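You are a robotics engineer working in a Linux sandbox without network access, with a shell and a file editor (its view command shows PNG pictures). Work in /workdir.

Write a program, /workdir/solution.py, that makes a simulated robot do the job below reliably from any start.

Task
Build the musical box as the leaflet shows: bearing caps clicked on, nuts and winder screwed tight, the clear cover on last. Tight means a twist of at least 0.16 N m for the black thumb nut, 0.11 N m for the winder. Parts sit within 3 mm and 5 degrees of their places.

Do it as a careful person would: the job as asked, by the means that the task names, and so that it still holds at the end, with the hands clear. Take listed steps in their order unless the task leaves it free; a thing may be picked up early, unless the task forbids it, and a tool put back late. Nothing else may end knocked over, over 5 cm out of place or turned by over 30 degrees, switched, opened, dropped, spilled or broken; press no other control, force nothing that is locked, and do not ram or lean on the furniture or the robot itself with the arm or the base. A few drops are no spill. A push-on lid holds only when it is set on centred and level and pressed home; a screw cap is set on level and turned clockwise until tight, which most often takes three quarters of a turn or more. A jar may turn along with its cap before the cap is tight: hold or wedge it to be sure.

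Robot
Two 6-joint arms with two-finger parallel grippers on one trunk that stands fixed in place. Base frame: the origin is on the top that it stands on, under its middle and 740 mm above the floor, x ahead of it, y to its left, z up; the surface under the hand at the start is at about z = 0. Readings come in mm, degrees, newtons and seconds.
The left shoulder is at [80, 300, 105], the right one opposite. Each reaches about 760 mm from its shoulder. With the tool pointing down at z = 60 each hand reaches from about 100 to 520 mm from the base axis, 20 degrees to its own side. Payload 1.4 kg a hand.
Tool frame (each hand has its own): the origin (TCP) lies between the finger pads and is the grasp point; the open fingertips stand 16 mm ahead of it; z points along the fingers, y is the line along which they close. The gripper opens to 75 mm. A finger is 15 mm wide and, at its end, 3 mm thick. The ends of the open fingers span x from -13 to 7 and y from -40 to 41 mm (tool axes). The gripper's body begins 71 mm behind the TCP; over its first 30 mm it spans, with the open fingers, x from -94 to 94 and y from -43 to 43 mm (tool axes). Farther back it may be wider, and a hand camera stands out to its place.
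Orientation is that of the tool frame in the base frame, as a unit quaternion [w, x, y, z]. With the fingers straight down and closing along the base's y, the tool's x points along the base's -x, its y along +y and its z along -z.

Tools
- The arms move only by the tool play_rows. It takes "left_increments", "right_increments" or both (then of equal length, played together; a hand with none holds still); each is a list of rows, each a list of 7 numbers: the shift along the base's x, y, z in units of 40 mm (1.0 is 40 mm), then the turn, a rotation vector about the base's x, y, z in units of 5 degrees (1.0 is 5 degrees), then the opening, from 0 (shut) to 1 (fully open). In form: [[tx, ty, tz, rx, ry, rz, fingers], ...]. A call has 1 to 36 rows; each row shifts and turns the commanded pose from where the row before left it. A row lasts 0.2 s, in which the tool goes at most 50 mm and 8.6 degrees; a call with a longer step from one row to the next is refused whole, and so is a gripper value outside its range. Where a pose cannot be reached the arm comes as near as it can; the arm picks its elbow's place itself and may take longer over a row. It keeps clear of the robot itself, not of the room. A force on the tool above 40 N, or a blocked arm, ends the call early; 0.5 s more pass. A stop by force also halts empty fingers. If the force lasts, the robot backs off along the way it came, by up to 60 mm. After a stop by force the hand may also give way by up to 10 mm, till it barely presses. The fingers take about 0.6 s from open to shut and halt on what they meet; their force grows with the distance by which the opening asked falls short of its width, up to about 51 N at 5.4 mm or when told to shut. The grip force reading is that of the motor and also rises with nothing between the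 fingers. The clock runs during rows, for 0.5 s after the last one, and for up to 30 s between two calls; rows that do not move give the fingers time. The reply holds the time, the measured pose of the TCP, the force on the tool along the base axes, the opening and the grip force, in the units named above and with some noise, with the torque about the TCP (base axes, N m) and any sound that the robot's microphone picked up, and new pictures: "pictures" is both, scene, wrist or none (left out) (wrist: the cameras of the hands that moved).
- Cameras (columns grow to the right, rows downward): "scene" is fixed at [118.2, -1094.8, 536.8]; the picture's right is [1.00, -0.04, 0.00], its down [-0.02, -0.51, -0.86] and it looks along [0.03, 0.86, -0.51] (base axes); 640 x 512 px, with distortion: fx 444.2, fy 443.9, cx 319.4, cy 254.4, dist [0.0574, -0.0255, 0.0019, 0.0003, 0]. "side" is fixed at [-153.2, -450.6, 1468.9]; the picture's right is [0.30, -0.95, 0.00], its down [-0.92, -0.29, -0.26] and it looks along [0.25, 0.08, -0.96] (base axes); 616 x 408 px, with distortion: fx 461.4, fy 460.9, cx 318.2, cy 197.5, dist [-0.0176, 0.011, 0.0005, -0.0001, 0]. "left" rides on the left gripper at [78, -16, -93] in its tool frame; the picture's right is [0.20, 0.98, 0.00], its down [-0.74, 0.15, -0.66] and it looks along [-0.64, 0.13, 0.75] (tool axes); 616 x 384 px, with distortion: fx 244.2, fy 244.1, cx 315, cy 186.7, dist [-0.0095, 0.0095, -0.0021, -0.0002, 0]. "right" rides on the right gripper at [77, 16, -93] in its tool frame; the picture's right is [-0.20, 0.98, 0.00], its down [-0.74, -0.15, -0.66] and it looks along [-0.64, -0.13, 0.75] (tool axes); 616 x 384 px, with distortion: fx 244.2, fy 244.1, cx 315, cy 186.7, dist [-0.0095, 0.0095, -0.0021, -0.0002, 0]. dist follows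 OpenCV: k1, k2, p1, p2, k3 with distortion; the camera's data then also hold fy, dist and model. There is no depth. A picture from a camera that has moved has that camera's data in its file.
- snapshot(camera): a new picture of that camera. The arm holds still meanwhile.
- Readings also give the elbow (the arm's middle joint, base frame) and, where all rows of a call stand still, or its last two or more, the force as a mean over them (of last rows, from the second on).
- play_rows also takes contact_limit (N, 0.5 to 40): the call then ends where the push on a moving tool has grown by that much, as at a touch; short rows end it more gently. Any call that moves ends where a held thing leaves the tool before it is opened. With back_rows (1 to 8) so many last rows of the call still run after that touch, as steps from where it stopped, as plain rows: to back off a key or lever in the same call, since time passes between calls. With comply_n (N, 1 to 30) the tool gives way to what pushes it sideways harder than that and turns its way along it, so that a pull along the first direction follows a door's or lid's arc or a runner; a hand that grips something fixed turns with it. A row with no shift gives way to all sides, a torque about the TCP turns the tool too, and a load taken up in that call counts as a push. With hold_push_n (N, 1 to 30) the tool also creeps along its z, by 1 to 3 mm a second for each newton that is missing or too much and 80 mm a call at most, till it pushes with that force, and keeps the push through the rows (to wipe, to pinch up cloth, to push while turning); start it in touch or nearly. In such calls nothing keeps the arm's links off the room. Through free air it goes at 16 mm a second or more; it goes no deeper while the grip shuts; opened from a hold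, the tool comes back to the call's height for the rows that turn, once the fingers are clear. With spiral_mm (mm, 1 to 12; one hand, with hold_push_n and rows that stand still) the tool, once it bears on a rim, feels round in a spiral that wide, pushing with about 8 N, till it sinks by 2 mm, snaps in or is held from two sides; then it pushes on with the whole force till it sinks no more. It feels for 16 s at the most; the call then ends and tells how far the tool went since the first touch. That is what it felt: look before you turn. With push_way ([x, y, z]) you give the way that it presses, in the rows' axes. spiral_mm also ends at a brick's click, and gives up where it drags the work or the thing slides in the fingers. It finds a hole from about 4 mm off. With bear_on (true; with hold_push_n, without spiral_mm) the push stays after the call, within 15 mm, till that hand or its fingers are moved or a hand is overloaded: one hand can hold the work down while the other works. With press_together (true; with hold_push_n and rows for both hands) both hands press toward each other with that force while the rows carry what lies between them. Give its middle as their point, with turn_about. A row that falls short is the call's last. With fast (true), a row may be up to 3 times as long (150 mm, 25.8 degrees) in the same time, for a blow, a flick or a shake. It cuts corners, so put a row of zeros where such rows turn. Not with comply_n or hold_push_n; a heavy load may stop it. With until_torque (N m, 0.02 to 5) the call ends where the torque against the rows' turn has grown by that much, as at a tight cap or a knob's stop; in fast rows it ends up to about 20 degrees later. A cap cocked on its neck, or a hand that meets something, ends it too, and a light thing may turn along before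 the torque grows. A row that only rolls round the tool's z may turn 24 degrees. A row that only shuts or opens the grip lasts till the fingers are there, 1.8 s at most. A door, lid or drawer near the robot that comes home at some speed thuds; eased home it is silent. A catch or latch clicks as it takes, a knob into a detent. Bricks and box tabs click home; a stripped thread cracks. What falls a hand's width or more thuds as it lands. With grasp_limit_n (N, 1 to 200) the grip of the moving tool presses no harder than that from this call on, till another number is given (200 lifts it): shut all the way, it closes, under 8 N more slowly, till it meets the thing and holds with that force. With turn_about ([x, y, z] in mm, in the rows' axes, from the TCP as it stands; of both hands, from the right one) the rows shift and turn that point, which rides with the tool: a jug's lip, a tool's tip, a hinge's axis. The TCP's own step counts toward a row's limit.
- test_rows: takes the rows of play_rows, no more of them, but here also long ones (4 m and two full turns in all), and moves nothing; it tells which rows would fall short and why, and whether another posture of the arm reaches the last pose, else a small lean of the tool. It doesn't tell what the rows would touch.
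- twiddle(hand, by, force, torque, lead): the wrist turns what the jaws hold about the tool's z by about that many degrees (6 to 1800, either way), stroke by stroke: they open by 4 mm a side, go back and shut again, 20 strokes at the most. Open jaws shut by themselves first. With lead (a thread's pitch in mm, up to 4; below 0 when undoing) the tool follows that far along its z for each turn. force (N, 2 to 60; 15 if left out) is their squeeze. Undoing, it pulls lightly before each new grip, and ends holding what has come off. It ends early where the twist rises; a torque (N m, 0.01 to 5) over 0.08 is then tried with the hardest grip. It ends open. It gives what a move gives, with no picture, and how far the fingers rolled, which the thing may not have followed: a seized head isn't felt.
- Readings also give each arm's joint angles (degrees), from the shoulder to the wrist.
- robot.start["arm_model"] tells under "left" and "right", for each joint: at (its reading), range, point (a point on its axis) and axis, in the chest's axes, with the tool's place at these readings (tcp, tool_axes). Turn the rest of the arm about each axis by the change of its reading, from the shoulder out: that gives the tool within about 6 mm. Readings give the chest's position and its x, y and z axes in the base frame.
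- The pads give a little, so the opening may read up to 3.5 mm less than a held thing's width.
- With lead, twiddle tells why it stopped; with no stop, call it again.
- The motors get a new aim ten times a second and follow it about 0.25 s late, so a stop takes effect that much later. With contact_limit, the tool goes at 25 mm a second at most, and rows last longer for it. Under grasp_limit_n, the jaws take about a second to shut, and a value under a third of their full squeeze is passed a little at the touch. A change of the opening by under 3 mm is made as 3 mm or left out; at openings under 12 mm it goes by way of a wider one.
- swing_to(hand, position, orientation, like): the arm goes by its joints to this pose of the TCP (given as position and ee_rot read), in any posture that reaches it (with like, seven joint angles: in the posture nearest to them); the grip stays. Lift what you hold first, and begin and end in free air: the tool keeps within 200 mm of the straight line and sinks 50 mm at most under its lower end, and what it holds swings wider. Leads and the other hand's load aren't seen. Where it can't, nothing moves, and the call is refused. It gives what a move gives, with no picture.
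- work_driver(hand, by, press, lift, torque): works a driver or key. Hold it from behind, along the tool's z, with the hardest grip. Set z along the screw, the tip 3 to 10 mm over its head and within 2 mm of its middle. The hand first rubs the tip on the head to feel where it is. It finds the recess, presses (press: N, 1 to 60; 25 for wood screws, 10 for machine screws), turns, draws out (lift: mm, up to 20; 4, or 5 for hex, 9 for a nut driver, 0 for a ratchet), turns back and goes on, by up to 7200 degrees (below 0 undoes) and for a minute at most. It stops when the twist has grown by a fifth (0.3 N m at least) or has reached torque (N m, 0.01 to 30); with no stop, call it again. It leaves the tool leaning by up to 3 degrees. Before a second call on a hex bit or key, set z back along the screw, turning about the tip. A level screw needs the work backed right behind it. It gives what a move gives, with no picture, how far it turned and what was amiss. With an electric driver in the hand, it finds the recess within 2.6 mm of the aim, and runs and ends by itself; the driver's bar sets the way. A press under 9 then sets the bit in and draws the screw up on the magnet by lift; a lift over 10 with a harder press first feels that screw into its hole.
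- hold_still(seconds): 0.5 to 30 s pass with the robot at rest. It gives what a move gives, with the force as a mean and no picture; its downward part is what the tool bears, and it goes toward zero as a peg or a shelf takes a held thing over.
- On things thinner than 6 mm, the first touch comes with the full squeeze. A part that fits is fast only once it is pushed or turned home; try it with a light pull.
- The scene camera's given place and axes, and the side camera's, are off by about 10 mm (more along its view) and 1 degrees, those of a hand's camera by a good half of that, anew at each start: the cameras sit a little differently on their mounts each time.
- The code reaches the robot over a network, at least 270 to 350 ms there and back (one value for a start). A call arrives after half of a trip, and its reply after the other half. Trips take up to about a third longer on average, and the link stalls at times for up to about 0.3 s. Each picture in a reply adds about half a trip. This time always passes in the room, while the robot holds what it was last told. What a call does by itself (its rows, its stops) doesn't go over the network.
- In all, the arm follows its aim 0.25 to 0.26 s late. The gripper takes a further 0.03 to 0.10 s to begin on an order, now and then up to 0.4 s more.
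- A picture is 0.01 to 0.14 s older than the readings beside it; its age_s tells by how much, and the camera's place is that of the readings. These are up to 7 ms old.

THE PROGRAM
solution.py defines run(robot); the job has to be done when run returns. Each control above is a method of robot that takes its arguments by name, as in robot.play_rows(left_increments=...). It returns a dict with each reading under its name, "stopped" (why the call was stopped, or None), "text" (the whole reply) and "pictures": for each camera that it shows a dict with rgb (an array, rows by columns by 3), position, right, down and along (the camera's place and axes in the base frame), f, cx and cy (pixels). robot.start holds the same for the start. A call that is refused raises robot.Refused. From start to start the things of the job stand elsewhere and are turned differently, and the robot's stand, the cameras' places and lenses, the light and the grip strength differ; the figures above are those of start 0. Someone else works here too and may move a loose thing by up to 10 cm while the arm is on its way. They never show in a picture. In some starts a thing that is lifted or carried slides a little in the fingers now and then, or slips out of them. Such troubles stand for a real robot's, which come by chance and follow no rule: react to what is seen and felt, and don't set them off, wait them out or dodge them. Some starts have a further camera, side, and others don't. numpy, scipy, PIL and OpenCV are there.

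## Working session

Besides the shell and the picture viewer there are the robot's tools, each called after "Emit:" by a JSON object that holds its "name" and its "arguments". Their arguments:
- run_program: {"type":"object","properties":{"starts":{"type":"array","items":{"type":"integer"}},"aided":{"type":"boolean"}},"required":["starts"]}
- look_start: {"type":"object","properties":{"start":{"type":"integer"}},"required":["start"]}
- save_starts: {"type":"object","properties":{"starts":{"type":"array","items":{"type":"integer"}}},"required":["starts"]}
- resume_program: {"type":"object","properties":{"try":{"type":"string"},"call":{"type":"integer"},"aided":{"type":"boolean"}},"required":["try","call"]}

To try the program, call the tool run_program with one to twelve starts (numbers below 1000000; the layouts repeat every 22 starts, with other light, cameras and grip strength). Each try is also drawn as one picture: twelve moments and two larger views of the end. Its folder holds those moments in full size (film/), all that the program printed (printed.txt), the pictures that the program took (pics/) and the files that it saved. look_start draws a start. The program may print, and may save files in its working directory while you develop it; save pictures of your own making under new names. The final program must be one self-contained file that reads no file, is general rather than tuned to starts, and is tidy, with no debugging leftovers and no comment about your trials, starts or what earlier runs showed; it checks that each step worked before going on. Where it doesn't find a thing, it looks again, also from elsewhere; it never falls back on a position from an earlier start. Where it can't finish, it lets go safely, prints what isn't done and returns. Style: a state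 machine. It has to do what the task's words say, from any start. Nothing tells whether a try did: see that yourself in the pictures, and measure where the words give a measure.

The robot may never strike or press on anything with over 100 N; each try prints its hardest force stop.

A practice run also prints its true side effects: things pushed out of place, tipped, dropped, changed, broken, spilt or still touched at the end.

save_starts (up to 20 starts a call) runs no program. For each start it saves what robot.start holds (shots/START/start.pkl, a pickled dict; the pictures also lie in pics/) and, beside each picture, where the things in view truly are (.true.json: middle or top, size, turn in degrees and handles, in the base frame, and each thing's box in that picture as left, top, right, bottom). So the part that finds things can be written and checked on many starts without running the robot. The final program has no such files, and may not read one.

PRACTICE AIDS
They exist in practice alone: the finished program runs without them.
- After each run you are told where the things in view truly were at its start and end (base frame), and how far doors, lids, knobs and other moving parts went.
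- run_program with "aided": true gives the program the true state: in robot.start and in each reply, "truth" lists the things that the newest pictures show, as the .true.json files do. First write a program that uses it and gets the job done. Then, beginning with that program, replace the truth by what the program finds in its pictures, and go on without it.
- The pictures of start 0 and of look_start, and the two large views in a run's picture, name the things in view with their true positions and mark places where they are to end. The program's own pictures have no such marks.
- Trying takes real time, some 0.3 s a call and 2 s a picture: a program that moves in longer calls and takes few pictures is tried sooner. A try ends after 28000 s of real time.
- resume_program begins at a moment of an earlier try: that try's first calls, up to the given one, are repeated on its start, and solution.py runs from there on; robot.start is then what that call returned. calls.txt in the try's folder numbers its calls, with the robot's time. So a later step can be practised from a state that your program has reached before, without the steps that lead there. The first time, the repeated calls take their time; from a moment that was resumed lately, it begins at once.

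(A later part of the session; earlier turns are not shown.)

```bash
cd /workdir && cat src/g_plan.py
```

```text
# ---------------------------------------------------------------- keeping clear of things

HOVER, BEHIND_POLE = 30.0, 95.0
HAND_CORNERS = np.vstack([PALM.corners, CAMERA.corners])
SILHOUETTE = np.pad(np.vstack([FINGER_END, FINGER_ROOT, HAND_CORNERS]), ((0, 0), (0, 1)), constant_values=1)
POLE = Shape([("", rod(56, 0, 45)), ("", rod(43, 45, 75)), ("", np.vstack([rod(22, 75, 76, 15), rod(22, 699, 700, -229)]))], step=10)
PILLAR = Shape([("", rod(54, 0, 70)), ("", slab(38, 101, 0, 20))], step=10)
NEIGHBOURS = Shape([("", box(-95, 260, 200, 520, 0, 75))], step=10)


def polar(azimuth, reach, height, pitch=4.0):
    """The posture with the tool that far from the arm's column; azimuths count towards the other arm."""
    return joints_for(pose(facing(azimuth, pitch), (*(COLUMN[:2] + reach * about(2, azimuth)[:2, 0]), height)), 1)


TUCKED, PARKED = polar(0, 210, 175), polar(-55, 200, 170)


def separation(shape, T, other, place, least=30.0):
    """About how far two placed shapes are apart, up to least; negative if they overlap."""
    if np.linalg.norm(apply(T, shape.centre) - apply(place, other.centre)) < shape.radius + other.radius + least:
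        for a, b, relative in ((shape, other, inv(place) @ T), (other, shape, inv(T) @ place)):
            points, margin = apply(relative, a.probes), max(least, 0)
            points = points[((points > b.bounds[0] - margin) & (points < b.bounds[1] + margin)).all(1)]
            if len(points):
                least = min(least, float(b.distance(points).min()))
    return least


class Bulk:
    """The room that an arm takes up with its tool at T: solids for the hand and its load, balls for the links.

    gap is the fingers' opening, or the two between which they move."""

    RADII = np.array([46, 40, 34, 34, 38] + [45] * 6 + [29] * 7 + [38], float)
    WRIST, UPPER_ARM = slice(0, 5), slice(11, 19)

    def __init__(self, arm, T, gap, load=None, q=None):
        self.arm, self.T, (first, *others) = arm, T, np.atleast_1d(gap)
        self.solids = [(*solid, margin) for solid, margin in zip(hand_at(T, first), (0, 0, 2, 2))]
        self.solids += [(*finger, 0) for other in others for finger in hand_at(T, other)[:2]]
        if load is not None:
            self.solids.append((load.shape, T @ load.T, 0))
        frames = links(joints_for(T, arm.side) if q is None else q, arm.side)
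        shoulder, elbow, bend, wrist = (frame[:3, 3] for frame in frames[1:5])
        self.centres = np.array([apply(frames[6], (-44, 0, -115)), wrist, *apply(frames[4], [(-55, 0, 0), (55, 0, 0)]), (wrist + bend) / 2,
                                 *np.linspace(bend, elbow, 6), *np.linspace(elbow, shoulder, 9)[1:-1], apply(frames[0], (13, 0, 0))])

    def height(self):
        return min(lowest(T, shape.corners)[2] for shape, T, _ in self.solids)

    def from_shape(self, shape, place, least):
        if lowest(-place, shape.corners)[2] < least + 3 - (self.centres[:11, 2] - self.RADII[:11]).min():
            least = min(least, float((shape.distance(apply(inv(place), self.centres[:11])) - self.RADII[:11]).min()) - 3)
        for solid, T, margin in self.solids:
            least = separation(solid, T, shape, place, least + margin) - margin
        return least

    def from_balls(self, centres, radii, links_):
        least = (np.linalg.norm(self.centres[links_, None] - centres, axis=2) - self.RADII[links_, None] - radii).min()
        return min(least, *[(shape.distance(apply(inv(T), centres)) - radii).min() for shape, T, _ in self.solids])

    def clearance(self, obstacles, other=None, least=25.0):
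        """The room that is left to the obstacles, to the arm's own upper part and to the other arm, up to least."""
        least = min(least, self.from_balls(self.centres[self.UPPER_ARM], self.RADII[self.UPPER_ARM], self.WRIST))
        if other is not None:
            least = min(least, self.from_balls(other.centres, self.RADII, slice(None)) - 5)
            obstacles = obstacles + [(shape, T) for shape, T, _ in other.solids]
        for shape, place in obstacles:
            least = self.from_shape(shape, place, least)
        return least


def joint_distance(a, b):
    return np.abs((b - a) * (1, 1, 1, 0.6, 0.6, 0.3)).max()


class Room:
    """What the arms have to keep clear of, and ways around it.

    mishaps are tool poses at which something went wrong; margin is the room that open fingers must have."""

    def __init__(self, belief, arms, table):
        self.belief, self.arms, self.table, self.mishaps, self.margin = belief, arms, table, [], 1.0
        self.trunk = [(POLE, np.eye(4))] + [(PILLAR, arm.foot) for arm in arms]
        self.fixtures = list(self.trunk)

    def other(self, arm):
        return self.arms[self.arms[0] is arm]

    def obstacles(self, but=None):
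        return self.fixtures + [(body.shape, self.belief.where(body)) for body in self.belief.placed(but) if body.holder is None]

    def distance(self, points, but=None):
        """How far each of some points is from the table and all that is known to be on it; negative inside."""
        least = np.array(points[:, 2])
        for shape, T in self.obstacles(but):
            own = apply(inv(T), points)
            near = np.nonzero(((own > shape.bounds[0] - least[:, None]) & (own < shape.bounds[1] + least[:, None])).all(1))[0]
            for index in np.array_split(near, 1 + len(near) // 4000):
                least[index] = np.minimum(least[index], shape.distance(own[index]))
        return least

    def ground(self, points, but=None):
        """How high the things reach that lie under each of some points; 0 over bare table."""
        drops = [shape.depths(apply(inv(T), points), -T[2:3, :3], glass=True).min(1) for shape, T in self.obstacles(but)]
        return np.maximum(0, points[:, 2] - np.min(drops, 0))

    def mishaps_at(self, arm, T):
        return sum(who is arm and max(np.divide(apart(T, there), (20, 14))) < 1 for who, there in self.mishaps)

    def freedom(self, arm, tools):
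        return leeway(self.belief.rough_readings(arm, tools))

    def strain(self, arm, low, high):
        """How awkward it is for an arm to bring its tool from each of some high poses to a low one; infinite if it can't."""
        q, above = (self.belief.rough_readings(arm, tools) for tools in (low, high))
        from_other = np.linalg.norm((low - self.other(arm).foot)[:, :2, 3], axis=1)
        cramped = np.maximum(0, q[:, 0] - BEHIND_POLE) / 4 + np.maximum(0, 140 - from_other) / 3
        tight = 350 / np.maximum(np.minimum(slack(q), slack(above) + 2), 3) ** 2
        return np.where(np.minimum(leeway(q), leeway(above) + 2) > 6, tight + cramped + 6 * (1 + low[:, 2, 2]), np.inf)

    def bulk(self, arm, q):
        return Bulk(arm, self.belief.tool(arm, q), max(arm.gap, arm.opening), arm.load, q)

    @staticmethod
    def parked(arm):
        return Bulk(arm, arm.reading_at(PARKED), FULL_GAP)

    def near_body(self, arm, T):
        """Whether the arm comes so near the rest of the robot that only the robot can tell if it may."""
        return Bulk(arm, T, arm.gap).clearance(self.trunk, self.parked(self.other(arm)), 32) < 32

    def may_reach(self, arm, T):
        """Whether the robot lets the tool come down to T."""
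        low, high = (self.belief.rough_readings(arm, raised(T, height)) for height in (-3, HOVER))
        if min(leeway(low), leeway(high)) < 0 or not self.near_body(arm, T):
            return True
        answer = arm.rehearse(arm.readings_through([np.r_[high[0], TUCKED[1:]], high]) + [arm.reading_at(low)])
        return "last pose" not in answer or "other arm" in answer and not self.other(arm).at(PARKED)

    def way(self, arm, goal):
        """Postures that lead to the goal (joint readings) in free air."""
        obstacles, other = self.obstacles(), self.bulk(self.other(arm), self.other(arm).joints)

        def room_at(q):
            bulk = self.bulk(arm, q)
            return min(bulk.height() - 20, bulk.clearance(obstacles, other))

        def detours(q):
            reach = max(200.0, np.linalg.norm(arm.reading_at(q)[:2, 3] - arm.foot[:2, 3]))
            up = [q - (0, math.degrees(height / reach), 0, 0, 0, 0) for height in (40, 100)]
            tucked = np.r_[q[0], TUCKED[1:5], q[5]]
            return [[], up[:1], up[1:], [tucked], [up[0], tucked]]

        def length(corners):
            return sum(joint_distance(a, b) + 3 for a, b in zip(corners, corners[1:]))

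        def ease(a, b):
            """1 if there is plenty of room all the way from a to b, below 0 if there is too little."""
            key = (*a, *b)
            if key not in legs:
                legs[key] = 1.0 if leeway(b) > 0.5 else -1.0
                for q in np.linspace(a, b, 3 + int(joint_distance(a, b) / 2.5)):
                    if legs[key] >= 0:
                        needed, wanted = (min(most, *[room - less + rise * joint_distance(q, end) for end, room in ends])
                                          for most, less, rise in ((5, 5, 0.4), (18, 1, 1)))
                        legs[key] = min(legs[key], (room_at(q) - needed) / (wanted - needed))
            return legs[key]

        legs, ends = {}, [(q, room_at(q)) for q in (arm.joints, goal)]
        outs, backs, random = detours(arm.joints) + [[arm.came_by]], detours(goal), np.random.default_rng(0)
        ways = sorted(([arm.joints, *out, *back[::-1], goal] for out in outs for back in backs), key=length)
        for out in [*outs[:3]] * 10 + [[arm.joints + random.uniform(-15, 15, 6)] for _ in range(30)]:
            via = polar((arm.joints[0] + goal[0]) / 2 + random.uniform(-40, 40), random.uniform(200, 340), random.uniform(150, 260), 20)
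            ways.append([arm.joints, *out, np.r_[via[:5], random.uniform(-100, 100)], *backs[random.integers(3)], goal])
        rated = []
        for corners in ways:
            rated.append(1.0)
            for a, b in zip(corners, corners[1:]):
                rated[-1] = min(rated[-1], ease(a, b)) if rated[-1] >= 0 else rated[-1]
            if rated[-1] > max([0, *rated[:-1]]) and "would meet" in arm.rehearse(arm.readings_through(corners[1:])):
                rated[-1] = -1
            if max(rated) >= (1 if len(rated) < 30 else 0.7 if len(rated) < 60 else 0.3):
                break
        if max(rated) <= 0:
            raise Setback("no free way for the arm")
        return ways[int(np.argmax(rated))][1:]

    def viewpoint(self, arm, point, place, roll=0.0, earlier=(), body=None):
        """A free pose of the tool that has a point of some body at a place (x, z) before it, in plain sight of its camera; or None.

        The wrist's roll should be near the given one, and the line of sight unlike those from some earlier eyes."""
        (x, z), aims = place, np.array([pose(facing(yaw, pitch), point) for yaw in range(0, 360, 10) for pitch in (5, 15, 25, 35)])
        places = [(x, 0, z), (x, 0, 0.7 * z), (x, 0, 1.4 * z), (x - 0.4 * z, 0.55 * z + 40, 0.8 * z), (x - 0.4 * z, -0.55 * z - 40, 0.8 * z)]
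        tools = np.vstack([aims @ shift(*np.negative(place)) for place in places])
        q, eyes = self.belief.rough_readings(arm, tools), (tools @ arm.mount)[:, :3, 3]
        costs = np.abs(q[:, 5] - roll) / 20 + 15 * (1 + tools[:, 2, 2]) + np.repeat((0, 4, 4, 7, 7), len(aims))
        costs[(leeway(q) < 8) | (q[:, 0] > BEHIND_POLE)] = np.inf
        for eye in earlier:
            costs += 14 * np.exp(-np.square(unit(eyes - point) - unit(eye - point)).sum(1) / 0.25)
        obstacles, around, best = self.obstacles(), point + slab(6, 6, 3, 9), (np.inf, None)
        for i in np.argsort(costs)[:300]:
            if costs[i] < best[0] and not self.near_body(arm, tools[i]) and Bulk(arm, tools[i], FULL_GAP, arm.load).clearance(obstacles) > 12:
                hidden = np.any([shape.hides(apply(inv(T), around), apply(inv(T), eyes[i]), 0) for shape, T in self.obstacles(body)], 0).mean()
                best = min(best, (costs[i] + 8 * hidden + 8 * self.mishaps_at(arm, tools[i]), tools[i]), key=lambda option: option[0])
        return best[1]

    def stroke(self, body, axis):
        """The arm and grip that can roll farthest round a part on an upright axis, and between which yaws."""
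        obstacles, best = self.obstacles(body), (0, None)
        for grip in (grip for grip in KINDS[body.name].grips if grip.fitting):
            tools = np.array([axis @ turn(2, yaw) @ grip.tool for yaw in range(0, 360, 5)])
            for arm in self.arms:
                free = np.minimum(self.freedom(arm, tools), self.freedom(arm, raised(tools, HOVER)) + 4) > 8
                if free.sum() - 8 * grip.cost > best[0]:
                    free = [ok and Bulk(arm, T, grip.opening).clearance(obstacles, least=3) > 2 for ok, T in zip(free, tools)] * 2
                    count, first = max((free[i:].index(False), i) for i in range(len(tools)))
                    if count - 8 * grip.cost > best[0]:
                        best = (count - 8 * grip.cost, (arm, grip, 5 * first, 5 * (first + count - 1)))
        if best[1] is None:
            raise Setback("no hand can turn it")
        return best[1]


# ---------------------------------------------------------------- routes: which hand takes a part how, and where it sets it down

LEG_COST, MIDDLE, STAND_OFF, MOST_SLANT, SHOVE = 12.0, (190, -40), 45.0, 0.55, 40.0
PINCH_LEANS = [(0, 0), (15, 0), (30, 0), (44, 0), (40, 6), (-15, 0), (-28, 0), (-28, -6), (-35, -3), (-35, -7), (-39, -7)]


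class Leg:
    """One pick and put: the part, turned by twin, is taken with the grip, let go at release and comes to lie at rest."""

    def __init__(self, arm, grip, twin, last=False, release=None, rest=None):
        self.arm, self.grip, self.twin, self.last, self.release, self.rest = arm, grip, twin, last, release, rest


class Holds:
    """What it costs each arm to hold a part at each of some poses, with each grip, in each of the part's twin turns.

    What the hand would run into is only worked out for those holds that come into question."""

    def __init__(self, room, obstacles, twins, grips, poses, hovers, gaps):
        self.room, self.obstacles, self.gaps, self.checked = room, obstacles, gaps, set()
        self.parked = [room.parked(arm) for arm in room.arms]
        self.tools = np.array(poses)[:, None, None] @ (np.array(twins) @ np.array([grip.tool for grip in grips])[:, None])
        self.costs = np.full((2, *self.tools.shape[:3]), np.inf)
        usable = (self.tools[..., 2, 2] < -0.4) & (np.abs(self.tools[..., 2, 1]) < MOST_SLANT)
        usable[usable] = (self.tools[usable][:, 2] @ SILHOUETTE.T).min(1) > -0.6
        low, high = self.tools[usable], self.tools[usable]
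        high[:, 2, 3] += np.broadcast_to(np.reshape(hovers, (-1, 1, 1)), usable.shape)[usable]
        for arm, costs in zip(room.arms, self.costs):
            costs[usable] = room.strain(arm, low, high)

    def confirm(self, a, m, g, least):
        """Looks closely at the cheapest twin turns of a hold. Tells if its cost stands."""
        arm, costs = self.room.arms[a], self.costs[a, m, g]
        before = costs.min()
        while costs.min() < np.inf and (a, m, g, int(np.argmin(costs))) not in self.checked:
            s = int(np.argmin(costs))
            self.checked.add((a, m, g, s))
            T = self.tools[m, g, s]
            bulk = Bulk(arm, T, self.gaps[g])
            room = bulk.clearance(self.obstacles, self.parked[1 - a], least + 4) if bulk.height() > -0.6 else -99
            costs[s] += np.inf if room < least else 1.5 * (least + 4 - room) + 8 * self.room.mishaps_at(arm, T)
        return costs.min() < before + 0.3

    def allowed(self, a, m, g):
        """Tells if the robot itself allows the cheapest twin turn of a hold."""
        s = np.argmin(self.costs[a, m, g])
        if not self.room.may_reach(self.room.arms[a], self.tools[m, g, s]):
            self.costs[a, m, g, s] = np.inf
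        return self.costs[a, m, g, s] < np.inf

    def cheapest(self, least):
        """Arm, pose, grip and twin turn of each hold that has some least room, the cheapest first."""
        while self.costs.min() < np.inf:
            a, m, g, s = np.unravel_index(np.argmin(self.costs), self.costs.shape)
            if self.confirm(a, m, g, least) and np.argmin(self.costs[a, m, g]) == s and self.allowed(a, m, g):
                yield self.room.arms[a], m, g, s
                self.costs[a, m, g, s] = np.inf


def picks(room, body, twins, grips):
    """The free ways to take a body where it lies, the cheapest first."""
    if grips:
        take = Holds(room, room.obstacles(body), twins, grips, [room.belief.where(body)], HOVER, [grip.opening for grip in grips])
        take.costs += np.array([grip.cost for grip in grips])[:, None]
        yield from (Leg(arm, grips[g], twins[s]) for arm, _, g, s in take.cheapest(room.margin))


def pinches(room, body):
    """The grips with which two fingers get at a body as it lies, whichever way up and in whatever tight spot."""
    kind, own, lines, grips = KINDS[body.name], [(body.shape, body.T)], set(), []
    near = [other for other in room.obstacles(body) if separation(*own[0], *other, 60) < 60]

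    def clear(T, gap, things, least):
        return all(separation(*finger, *thing, least) >= least for finger in hand_at(T, gap)[:3] for thing in things)

    def best_pinch(T, point, width):
        """The deepest grip on a point that the fingers have room for, at T or a little farther out."""
        out, floor = way_out(T), np.clip(point[2] - 2.5, 0.3, 1.5)
        for lift, finger_room in itertools.product((0, 2.5, 5), (FINGER_ROOM, FINGER_ROOM / 2)):
            opening = min(FULL_GAP, width + 2 * finger_room)
            rise = max(lift, max(floor - lowest(T, fingertips(opening))[2], 2 - lowest(T, HAND_CORNERS)[2]) / out[2])
            way = [shift(*(rise + back) * out) @ T for back in (0, 7, 14)]
            if (FINGER_SHAPES[1].distance([apply(inv(way[0]), point) + Y])[0] < 0 and clear(way[0], width + 2, own, 0)
                    and all(clear(there, opening, own, 1.5) and clear(there, opening, near, room.margin) for there in way)):
                cost = 0.7 * np.linalg.norm(apply(way[0], PAD) - point) + FINGER_ROOM - finger_room + 8 * abs(T[2, 1]) + angle_between(T[:3, 2], -out) / 20
                return [Grip(inv(body.T) @ way[0], width, cost, False, opening - 2 * FINGER_ROOM)]
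        return []

    for (middle, direction, width), twin, sign in itertools.product(kind.pinches, kind.twins, (1, -1)):
        point, y = apply(body.T @ twin, middle), sign * (body.T @ twin)[:3, :3] @ direction
        line = tuple(np.rint(np.r_[twin @ (*middle, 1), 50 * sign * twin[:3, :3] @ direction]))
        if abs(y[2]) < MOST_SLANT and line not in lines:
            lines.add(line)
            down = unit(y * y[2] - Z)
            for pitch, aside in PINCH_LEANS:
                T = pose(np.c_[np.cross(y, down), y, down], point) @ shift(aside) @ turn(1, -pitch) @ shift(*-PAD)
                grips += best_pinch(T, point, width)
    return grips


def leaning(shape, rest, lean):
    T = turn(0, lean) @ rest
    return raised(T, -lowest(T, shape.corners)[2]) if lean else rest


def relays(room, body, rests):
    """Poses at which a body may be let go on free table, each with the pose in which it comes to lie."""
    table, found = room.table, []
    free = table.room(room.obstacles(body))
    spots = table.points[(free.flat > 16) & (table.points[:, 0] > 80)]
    yaws = [0] if len(KINDS[body.name].twins) == len(ROUND) and abs(rests[0][0][2, 2]) > 0.99 else range(0, 360, 20)
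    corners = apply(rests[0][0], body.shape.corners)
    footprint = np.linspace(corners.min(0), corners.max(0), 6)
    footprint = np.array([(x, y, 0) for x in footprint[:, 0] for y in footprint[:, 1]])
    margins = np.array([table.at(free, spots[:, None] + footprint @ about(2, yaw).T).min(1) for yaw in yaws]).T
    costs = np.linalg.norm(spots[:, :2] - MIDDLE, axis=1) - 4 * np.minimum(margins.max(1), 40)
    costs[margins.max(1) < 10] = np.inf
    for _ in range(16):
        if costs.min(initial=np.inf) < np.inf:
            i = np.argmin(costs)
            costs[np.linalg.norm(spots - spots[i], axis=1) < 50] = np.inf
            found += [(flat(*spots[i, :2], 2.5, yaw) @ leaning(body.shape, rest, lean), flat(*spots[i], yaw) @ rest)
                      for rest, leans in rests for lean in leans for yaw, margin in zip(yaws, margins[i]) if margin > 10]
    return found


def way_down(room, body):
    """The leg that puts a held body on free table: the right way up if it can, else as it would lie, else as it hangs."""
    arm, kind = body.holder, KINDS[body.name]
    held = Grip(inv(body.T), arm.grasp.width)
    hanging = raised(pose(DOWN), -lowest(pose(DOWN), np.vstack([apply(body.T, body.shape.corners), FINGER_END]))[2]) @ body.T
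    for lie in (*kind.lies, hanging):
        stations = relays(room, body, [(lie, [0])])
        if stations:
            put = Holds(room, room.obstacles(body), kind.twins, [held], [release for release, _ in stations], HOVER, [held.width + 11])
            put.costs[1 - room.arms.index(arm)] = np.inf
            for _, m, _, s in put.cheapest(3):
                return Leg(arm, held, np.eye(4), False, *(T @ kind.twins[s] for T in stations[m]))
    raise Setback("there is no place to put it down")


class Route:
    """The cheapest chain of picks and puts that takes a part to its seat, by way of free spots on the table if need be.

    A hand may fail to reach both ends, or to turn the part as far as it has to be turned. odd are further grips for the first pick."""

    def __init__(self, room, body, step, odd=()):
        self.room, self.body, self.step, self.kind, self.odd = room, body, step, KINDS[body.name], odd
        self.obstacles, self.here = room.obstacles(body), len(step.seats)
        seats = [room.belief.base.T @ seat for seat in step.seats]
        self.stations = [(raised(seat, step.drop), seat) for seat in seats] + [(body.T, body.T)]
        self.legs = self.solve(2 * LEG_COST)
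        if not self.legs:
            self.stations += relays(room, body, self.kind.rests)
            self.legs = self.solve(1e6)

    def solve(self, most):
        """Legs that cost no more than most, if there are any."""
        here, arms, twins, count, holder = self.here, self.room.arms, self.kind.twins, len(self.stations), self.body.holder
        usual, releases, rests = len(self.kind.grips), *zip(*self.stations)
        grips = [*self.kind.grips, *self.odd, *([Grip(inv(self.body.T), holder.grasp.width, 0, holder.grasp.fitting)] if holder else [])]
        hovers = np.where(np.arange(count) < here, self.step.over - self.step.drop, HOVER)
        put = Holds(self.room, self.obstacles, twins, grips, releases, hovers, [(grip.width + 5, grip.width) for grip in grips])
        take = Holds(self.room, self.obstacles, twins, grips, rests, HOVER, [grip.opening for grip in grips])
        take.costs += np.array([grip.cost for grip in grips])[:, None] + LEG_COST
        take.costs[:, here + 1:, usual:] = take.costs[:, here, usual:, 1:] = np.inf
        put.costs += np.array([angle_between(a[2, :3], b[2, :3]) ** 2 / 40 for a, b in self.stations])[:, None, None]
        put.costs[:, :here, [not grip.fitting for grip in grips]] = put.costs[:, here] = np.inf
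        for _ in range(600):
            takes, puts = take.costs.min(3), put.costs.min(3)
            to_go = np.where(np.arange(count) < here, 0, np.inf)
            for _ in range(4):
                holding = (puts + to_go[:, None]).min(1)
                to_go[here:] = (takes + holding[:, None]).min((0, 2))[here:]
            hold = (arms.index(holder), len(grips) - 1) if holder else None
            if (holding[hold] + LEG_COST if hold else to_go[here]) > most:
                break
            m, sound, legs, used = here, True, [], []
            while m >= here and len(legs) < 5:
                a, g = hold or np.unravel_index(np.argmin(takes[:, m] + holding), holding.shape)
                end = int(np.argmin(puts[a, :, g] + to_go))
                sound &= (bool(hold) or take.confirm(a, m, g, self.room.margin)) & put.confirm(a, end, g, self.room.margin + (-1 if end < here else 3))
                legs.append(Leg(arms[a], grips[g], twins[np.argmin(take.costs[a, m, g])], end < here,
                                *(T @ twins[np.argmin(put.costs[a, end, g])] for T in self.stations[end])))
                used += [(put, a, end, g)] + ([] if hold else [(take, a, m, g)])
                m, hold = end, None
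            if sound and all(holds.allowed(*index) for holds, *index in used):
                return legs
        return []


def meeting(room, giver, body, held):
    """The leg with which the other hand takes a part over from the giver, who has it in some odd grip; or None.

    The part is passed at the leg's release."""
    taker, kind, random = room.other(giver), KINDS[body.name], np.random.default_rng(0)
    tools = np.tile(np.eye(4), (6000, 1, 1))
    angles = random.uniform((-20, -100, -180), (130, 0, 180), (len(tools), 3)) * (taker.side, 1, 1)
    tools[:, :3, :3] = Rotation.from_euler("ZYZ", angles, degrees=True).as_matrix() @ DOWN
    tools[:, :3, 3] = random.uniform((180, -90, 130), (340, 90, 260), (len(tools), 3))
    free = np.minimum(room.freedom(taker, tools), room.freedom(taker, tools @ shift(z=-STAND_OFF)))
    tools, free, options, obstacles = tools[free > 12], free[free > 12], [], room.obstacles(body)
    giving = hand_at(held.tool, held.width) + hand_at(held.tool, held.width + 7)[:2]
    for grip, twin in itertools.product(kind.grips, kind.twins):
        taking = (solid for gap in (grip.width, grip.opening) for back in (0, 12) for solid in hand_at(twin @ grip.tool @ shift(z=-back), gap))
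        if all(separation(*a, *b, 1.5) >= 1.5 for a, b in itertools.product(taking, giving)):
            given = tools @ inv(twin @ grip.tool) @ held.tool
            both = np.minimum(free, np.minimum(room.freedom(giver, given), room.freedom(giver, given @ shift(z=-STAND_OFF))))
            costs = 60 / np.maximum(both, 1) + 3 * (tools @ taker.mount)[:, 2, 2] + tools[:, 2, 3] / 80 + grip.cost + 4 * (not grip.fitting)
            options += [(costs[i], tools[i], given[i], grip, twin) for i in np.argsort(costs)[:25] if both[i] > 12]
    for _, T, given, grip, twin in sorted(options, key=lambda option: option[0])[:300]:
        giving, taking = Bulk(giver, given, held.width + 7), Bulk(taker, T, grip.opening)
        if (min(giving.height(), taking.height()) > 50 and min(giving.clearance(obstacles), taking.clearance(obstacles)) > 20
                and taking.clearance([], giving) > -1 and not room.mishaps_at(taker, T) + room.mishaps_at(giver, given)):
            return Leg(taker, grip, twin, release=given @ inv(held.tool))
    return None


def first_pick(room, body, step):
    """The leg, if any, with which a lying part is best picked up: on a route, else for the other hand, else to be laid elsewhere."""
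    legs = Route(room, body, step).legs
    odd = [] if legs else list(itertools.islice(picks(room, body, HALF[:1], pinches(room, body)), 40))
    legs = legs or odd and Route(room, body, step, [leg.grip for leg in odd]).legs
    return next(itertools.chain(legs, (leg for leg in odd[:16] if meeting(room, leg.arm, body, leg.grip)), odd), None)


def shove(room, body):
    """The arm, and the poses between which its shut fingers slide a body that no hand can take to a roomier spot; or None.

    They push it from behind, or else bear on its top."""
    middle, obstacles, options = apply(body.T, body.shape.centre) * (1, 1, 0), room.obstacles(body), []
    leans = itertools.product(range(0, 360, 15), (-15, 0, 15, 30), (-42, -21, 0, 21, 42))
    tools = np.array([pose(R, -lowest(pose(R), fingertips(0))) for R in (facing(yaw, pitch) @ about(0, roll) for yaw, pitch, roll in leans)])

    def room_at(move):
        return min(separation(body.shape, shift(*move) @ body.T, *other, SHOVE) for other in obstacles)

    def clear(arm, T, things):
        bulk = Bulk(arm, T, 0)
        return bulk.height() > -0.6 and bulk.clearance(things, room.parked(room.other(arm)), 2) > 1

    for way in (about(2, yaw)[:, 0] for yaw in range(0, 360, 20)):
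        end = middle + SHOVE * way
        if min(room_at(distance * way) for distance in np.linspace(8, SHOVE, 4)) > min(room_at(0 * way), 2) - 1:
            behind = ((middle - apply(body.T, body.shape.probes)) @ way).max()
            worth = room_at(SHOVE * way) / 2 - np.linalg.norm(end[:2] - MIDDLE) / 8
            for back, lead, cost in ((behind + 8, 8, 0), (0.3 * behind, 3, 6)):
                point = middle - back * way
                starts = shift(*point[:2], room.ground(np.array([point + 200 * Z]))[0]) @ tools
                ends = shift(*(SHOVE + lead) * way) @ starts
                for arm in room.arms:
                    costs = cost - worth + np.maximum(*(room.strain(arm, low, raised(low, HOVER)) for low in (starts, ends)))
                    options += [(costs[i], arm, starts[i], ends[i]) for i in np.nonzero(costs < np.inf)[0]]
    options = [(cost + 8 * room.mishaps_at(arm, start), arm, start, end) for cost, arm, start, end in options]
    for _, arm, start, end in sorted(options, key=lambda option: option[0]):
        if (clear(arm, raised(start, 2.5), room.obstacles()) and all(clear(arm, between(start, end, share), obstacles) for share in (0, 0.3, 0.6, 1))
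                and room.may_reach(arm, start)):
            return arm, start, end
    return None
```

```bash
cd /workdir && cat src/f_arm.py && sed -n 150,287p src/d_vision.py
```

```text
# ---------------------------------------------------------------- the arms

ROW_MM, ROW_DEGREES, MOST_ROWS = 45.0, 8.0, 36


class Setback(Exception):
    """Something did not go as planned. blame is how much that speaks against trying it in the same way again."""

    blame = 1


class Slip(Setback):
    """A part has left the fingers."""

    blame = 0


class Shortfall(Setback):
    """An arm does not get as far as it should."""

    blame = 3


def rows_needed(a, b, mm=ROW_MM):
    distance, angle = apart(a, b)
    return max(distance / mm, angle / ROW_DEGREES)


def rows_along(way, opening):
    return [np.r_[(b[:3, 3] - a[:3, 3]) / 40, spin_of(b[:3, :3] @ a[:3, :3].T) / 5, opening / FULL_GAP].round(6).tolist()
            for a, b in zip(way, way[1:])]


def between(a, b, share):
    return pose(spin(share * spin_of(b[:3, :3] @ a[:3, :3].T)) @ a[:3, :3], a[:3, 3] + share * (b[:3, 3] - a[:3, 3]))


class Arm:
    """One arm. Poses given to it are true ones; the belief turns them into readings.

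    load is the body that it holds, grasp the grip with which it took that; clicks counts those heard during its moves;
    came_by is the last corner of its latest way."""

    def __init__(self, name, robot, belief):
        self.name, self.robot, self.belief = name, robot, belief
        self.side = 1 if name == "right" else -1
        self.slot, self.foot = belief.allot(belief.ARM_SPREAD), mirrored(shift(*COLUMN[:2]), self.side)
        self.load, self.grasp, self.opening, self.clicks, self.believed_at = None, None, FULL_GAP, 0, np.zeros(6)
        self.note(robot.start)
        camera = robot.start["pictures"][name]
        u, _, vt = np.linalg.svd(np.array([camera["right"], camera["down"], camera["along"]], float).T)
        self.mount, self.came_by = inv(self.reading) @ pose(u @ vt, camera["position"]), self.joints

    def note(self, reply):
        w, x, y, z = reply[self.name + "_ee_rot"]
        self.reading = pose(Rotation.from_quat([x, y, z, w]).as_matrix(), reply[self.name + "_position"])
        self.joints = joints_for(self.reading, self.side)
        if np.isnan(self.joints).any():
            self.joints = np.array(reply[self.name + "_joint angles"])[[0, 1, 3, 4, 5, 6]]
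        self.gap, self.reply = reply[self.name + "_finger_gap"], reply
        self.belief.travel(self, self.joints)

    @property
    def tool(self):
        return self.belief.tool(self, self.joints)

    def at(self, posture):
        return np.abs(self.joints - posture).max() < 5

    def holds(self, width):
        return max(1.5, width - 5.5) < self.gap < width + 4.5

    def reading_at(self, q):
        return links(q, self.side)[-1]

    def reading_for(self, T):
        q = self.belief.reading_for(self, T)
        if leeway(q) < 0.5:
            raise Shortfall("the arm does not reach there")
        return self.reading_at(q)

    def play(self, readings=(), rest=1, look=False, origin=None, then=None, **options):
        """Goes through the readings, a row each, stays for some rows, and then may set another opening.

        The rows count from the origin, or else from where the tool is. Returns why it was stopped, if it was."""
        way = [self.reading if origin is None else origin, *readings]
        rows = rows_along(way + way[-1:] * rest, self.opening) + ([] if then is None else rows_along(way[-1:] * 2, then))
        while rows:
            count = math.ceil(len(rows) / math.ceil(len(rows) / MOST_ROWS))
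            if look and count == len(rows):
                options["pictures"] = "wrist"
            try:
                self.note(self.robot.play_rows(**{self.name + "_increments": rows[:count]}, **options))
            except self.robot.Refused as refusal:
                raise Setback(f"a move was refused: {refusal}") from refusal
            rows = rows[count:]
            self.clicks += bool(re.search("heard:.*(snap|click)", self.reply["text"]))
            if self.load is not None and ("left the tool" in (self.reply["stopped"] or "") or self.gap < 1.5):
                self.belief.lose(self.load)
                self.load = None
                raise Slip("it slipped out of the fingers")
            if self.reply["stopped"]:
                return self.reply["stopped"]
            if "out of reach" in self.reply["text"] and (rows or max(apart(self.reading, way[-1])) > 2.5):
                raise Shortfall("the arm fell short")
        self.opening = self.opening if then is None else then
        return None

    def readings_through(self, postures):
        """A reading for each row of a way that goes from posture to posture by the joints."""
        corners = [self.joints, *postures]
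        fine = np.vstack([np.linspace(a, b, 20, endpoint=False) for a, b in zip(corners, corners[1:])] + corners[-1:])
        poses = [self.reading_at(q) for q in fine]
        gone = np.cumsum([0] + [rows_needed(a, b) for a, b in zip(poses, poses[1:])])
        marks = np.linspace(0, gone[-1], math.ceil(gone[-1] + 1e-6) + 1)[1:]
        return [self.reading_at([np.interp(mark, gone, joint) for joint in fine.T]) for mark in marks]

    def follow(self, postures, **options):
        self.came_by = [self.joints, *postures][-2]
        if self.play(self.readings_through(postures), **options):
            raise Setback("the arm was stopped on its way")

    def rehearse(self, readings):
        """What the robot says of a way, which it tries in thought."""
        way = [self.reading, *readings[::-math.ceil(len(readings) / MOST_ROWS)][::-1]]
        try:
            return self.robot.test_rows(**{self.name + "_increments": rows_along(way, self.opening)})["text"]
        except self.robot.Refused:
            return ""

    def probe(self, T, step, **options):
        """Goes straight towards T, so many mm a row. Returns why it was stopped, if it was."""
        end = self.reading_for(T)
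        count = math.ceil(rows_needed(self.reading, end, step) + 1e-6)
        return self.play([between(self.reading, end, (i + 1) / count) for i in range(count)], **options)

    def glide(self, T, step=15.0, **options):
        if self.probe(T, step, **options):
            raise Setback("the arm was stopped on its way")

    def jiggle(self, across, along):
        """Pushes down and rubs to and fro along the base, drifting across it, so that what the fingers bear on slips off any ledge."""
        phases = np.linspace(0, 2 * math.pi, MOST_ROWS + 1)[1:]
        offsets = [self.belief.base.T[:3, :2] @ (across * math.sin(phase), along * math.sin(3 * phase)) for phase in phases]
        self.play([shift(*offset) @ self.reading for offset in offsets], rest=0, hold_push_n=5, push_way=[0, 0, -1])

    def grip(self, opening, **options):
        self.opening = float(np.clip(opening, 0, FULL_GAP))
        self.play(**options)

    def picture(self):
        """The picture that came with the last reply, or else a new one."""
        if self.name not in (self.reply.get("pictures") or {}):
            self.play(look=True)
        return Picture(self.reply["pictures"][self.name], self)
    def scores(self, T, twists, level):
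        """How well the edges and colours fit, blurred over 2 ** level pixels, with the shape at T and moved by each of some twists."""
        read, reach = self.picture.read, self.normals * max(2.0, 1.5 * 2 ** level)
        uv = self.picture.pixels(self.points @ np.swapaxes(T[:3, :3] @ spin(twists[:, 3:]), 1, 2) + apply(T, twists[:, :3])[:, None])
        direction = np.rint(np.arctan2(self.normals[:, 1], self.normals[:, 0]) / (math.pi / 8)).astype(int) % 8
        channel = np.array([channel_of(c) if c else 0 for c in self.colours])
        contrast = (read(uv - reach, channel, level) - read(uv + reach, channel, level)) * (self.outer & (channel > 0))
        return (read(uv, direction, level) * 1.5 ** level + 0.6 * contrast) @ self.weights / self.weights.sum()


def search(shape, spread, *views):
    """The twist within spread (a covariance) at which the shape's edges and colours fit best.

    Each view is a picture, the shape's pose in its camera's frame, and what may stand in the way."""
    random = np.random.default_rng(0)
    best, cloud, stiffness = np.zeros(6), spread, np.linalg.inv(spread + 1e-4 * np.eye(6))
    for _ in range(9):
        outlines = [(Outline(picture, shape, T @ twist(best), others, 400 // len(views)), T) for picture, T, others in views]
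        outlines = [(seen, T) for seen, T in outlines if len(seen.index) >= 8]
        if not outlines:
            break
        A = np.vstack([seen.jacobian() for seen, _ in outlines])
        wobble = math.sqrt(np.mean(((A @ cloud) * A).sum(1)))
        if wobble < 0.9:
            break
        level = int(np.clip(math.log2(wobble / 1.6), 0, 4))
        values, vectors = np.linalg.eigh(cloud)
        tries = best + random.standard_normal((500, 6)) * np.sqrt(np.maximum(values, 0)) @ vectors.T
        score = np.mean([seen.scores(T, tries, level) for seen, T in outlines], 0) - 0.003 * ((tries @ stiffness) * tries).sum(1)
        top = tries[np.argsort(-score)[:30]]
        rank = 1 / np.arange(2, 32)
        best = rank @ top / rank.sum()
        cloud = 0.8 * np.cov(top.T) + 0.15 * cloud
    return best


class Fit:
    """A shape's pose settled on a picture's edges, beginning at T @ twist(begin).

    spread is the covariance about T that was known before."""

    def __init__(self, picture, shape, T, spread, others, begin=np.zeros(6)):
        stiffness = np.linalg.inv(spread + 1e-4 * np.eye(6))
        self.picture, self.shape, self.others = picture, shape, others
        self.move, self.support, self.share, self.surprise = np.array(begin, float), 0.0, 0.0, 0.0
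        self.information, self.pull = np.zeros((6, 6)), np.zeros(6)
        for reach, blur in ((4, 1.8), (3, 1.1), (2, 0.7)):
            self.T = T @ twist(self.move)
            seen = Outline(picture, shape, self.T, others)
            if len(seen.index) < 8:
                return
            A = np.c_[seen.jacobian(), seen.outer]
            places, strengths = picture.edges_near(seen.uv, seen.normals, reach)
            step = np.zeros(7)
            for _ in range(4):
                vote = strengths * np.exp(-0.5 * ((places - (A @ step)[:, None]) / blur) ** 2)
                votes = vote.sum(1)
                found = votes / (votes + 0.15)
                weighted = A.T * (seen.weights * found / (0.5 + blur * blur))
                H, g = weighted @ A, weighted @ ((vote * places).sum(1) / (votes + 1e-9))
                H[6, 6] += 1 / 0.25 ** 2
                prior = np.zeros((7, 7))
                prior[:6, :6] = stiffness
                step = np.linalg.solve(H + prior, g - np.r_[stiffness @ self.move, 0])
            self.information = H[:6, :6] - np.outer(H[:6, 6], H[6, :6]) / H[6, 6]
            self.pull = g[:6] - H[:6, 6] * g[6] / H[6, 6] + self.information @ self.move
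            self.move = self.move + step[:6]
        self.T, self.share = T @ twist(self.move), seen.share
        self.support = float(seen.weights @ found / seen.weights.sum())
        self.surprise = math.sqrt(self.move @ stiffness @ self.move)

    def merit(self, on_table=False):
        """How well the fit explains the picture, 0 to 1."""
        if self.share < 0.15 or self.support < 0.15:
            return 0.0
        inside, ends, table = likeness(self.picture, self.shape, self.T, self.others)
        doubt = math.exp(-max(0.0, self.surprise - 3) / 3) * (min(1.0, table / 0.12) if on_table else 1)
        return self.support * inside * ends * min(1.0, 0.5 + self.share) * doubt

    def softened(self, error):
        """The fit's information and pull, allowing for an error (a covariance) that its edges don't tell of."""
        soften = np.linalg.inv(np.eye(6) + self.information @ error)
        return soften @ self.information, soften @ self.pull


def settle(shape, spread, error, *views):
    """The twist within spread that suits several views best, each of which may be off by error; and each view's own fit there."""
    move, stiffness = search(shape, spread, *views), np.linalg.inv(spread)
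    for share in (0.3, 0.1, 0):
        fits = [Fit(picture, shape, T @ twist(move), share * spread + error, others) for picture, T, others in views]
        information, pull = (sum(terms) for terms in zip(*(fit.softened(error) for fit in fits)))
        move = move + np.linalg.solve(information + stiffness, pull - stiffness @ move)
    return move, fits


def depths_along(rays, shape, T, glass=False):
    """How deep in the picture some rays from the camera meet each solid of a shape that is at T in its frame."""
    return shape.depths(inv(T)[:3, 3], rays @ T[:3, :3], 0, glass)


def hole_contrast(picture, shape, T, others):
    """How much the faintest of a shape's holes stands out from the face round it, among those in view."""
    image, contrasts = np.log(cv2.GaussianBlur(np.float32(picture.rgb), (0, 0), 1) + 8), []

    def colours(points):
        points = apply(T, points)
        uv, in_front = picture.pixels(points), np.min([depths_along(points, *other).min(1) for other in others], 0)
        at = np.rint(uv[picture.inside(uv) & (in_front > 0.99)]).astype(int)
        return image[at[:, 1], at[:, 0]] if len(at) > 0.7 * len(points) else None

    for x, y, z, radius in shape.holes:
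        hole, face = (colours(lathe([(share * radius, z) for share in shares], x, y)) for shares in ((0.3, 0.6, 0.9, 1.1), (2, 2.3)))
        if hole is not None and face is not None:
            contrasts.append(np.percentile(np.abs(hole - np.median(face, 0)).max(1), 85))
    return min(contrasts, default=0.0)


def likeness(picture, shape, T, others, only=COLOURS):
    """How far the shape at T covers its own colours (or only some), how far these end at its outline,
    and how much table shows round it."""
    own = picture.silhouette(shape, T)
    near, far = (cv2.dilate(own, np.ones((size, size), np.uint8)) for size in (3, 11))
    inner, ring = (at[::1 + len(at) // 600] for at in (np.argwhere(own), np.argwhere(far > near)))
    if len(inner) < 10:
        return 0.0, 0.0, 0.0
    at = np.vstack([inner, ring])
    rays, colours = picture.rays(at[:, ::-1]), picture.colour[at[:, 0], at[:, 1]] / 127
    depths = depths_along(rays, shape, T)
    in_front = np.min([depths_along(rays, *other).min(1) for other in others], 0)
    channels = np.array([COLOURS.index(c) if c in only else 0 for c in shape.colours])
    shown = np.where(depths.min(1) < in_front + 1, channels[depths.argmin(1)], 0)[:len(inner)]
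    if (shown > 0).sum() < 10:
        return 0.0, 0.0, 0.0
    inside = float(colours[np.nonzero(shown)[0], shown[shown > 0]].mean())
    ring = colours[len(inner):][np.isinf(in_front[len(inner):])]
    if len(ring) < 10:
        return inside, 1.0, 0.0
    return inside, 1 - float(ring[:, np.unique(channels[channels > 0])].max(1).mean()), float(ring[:, 0].mean())
```

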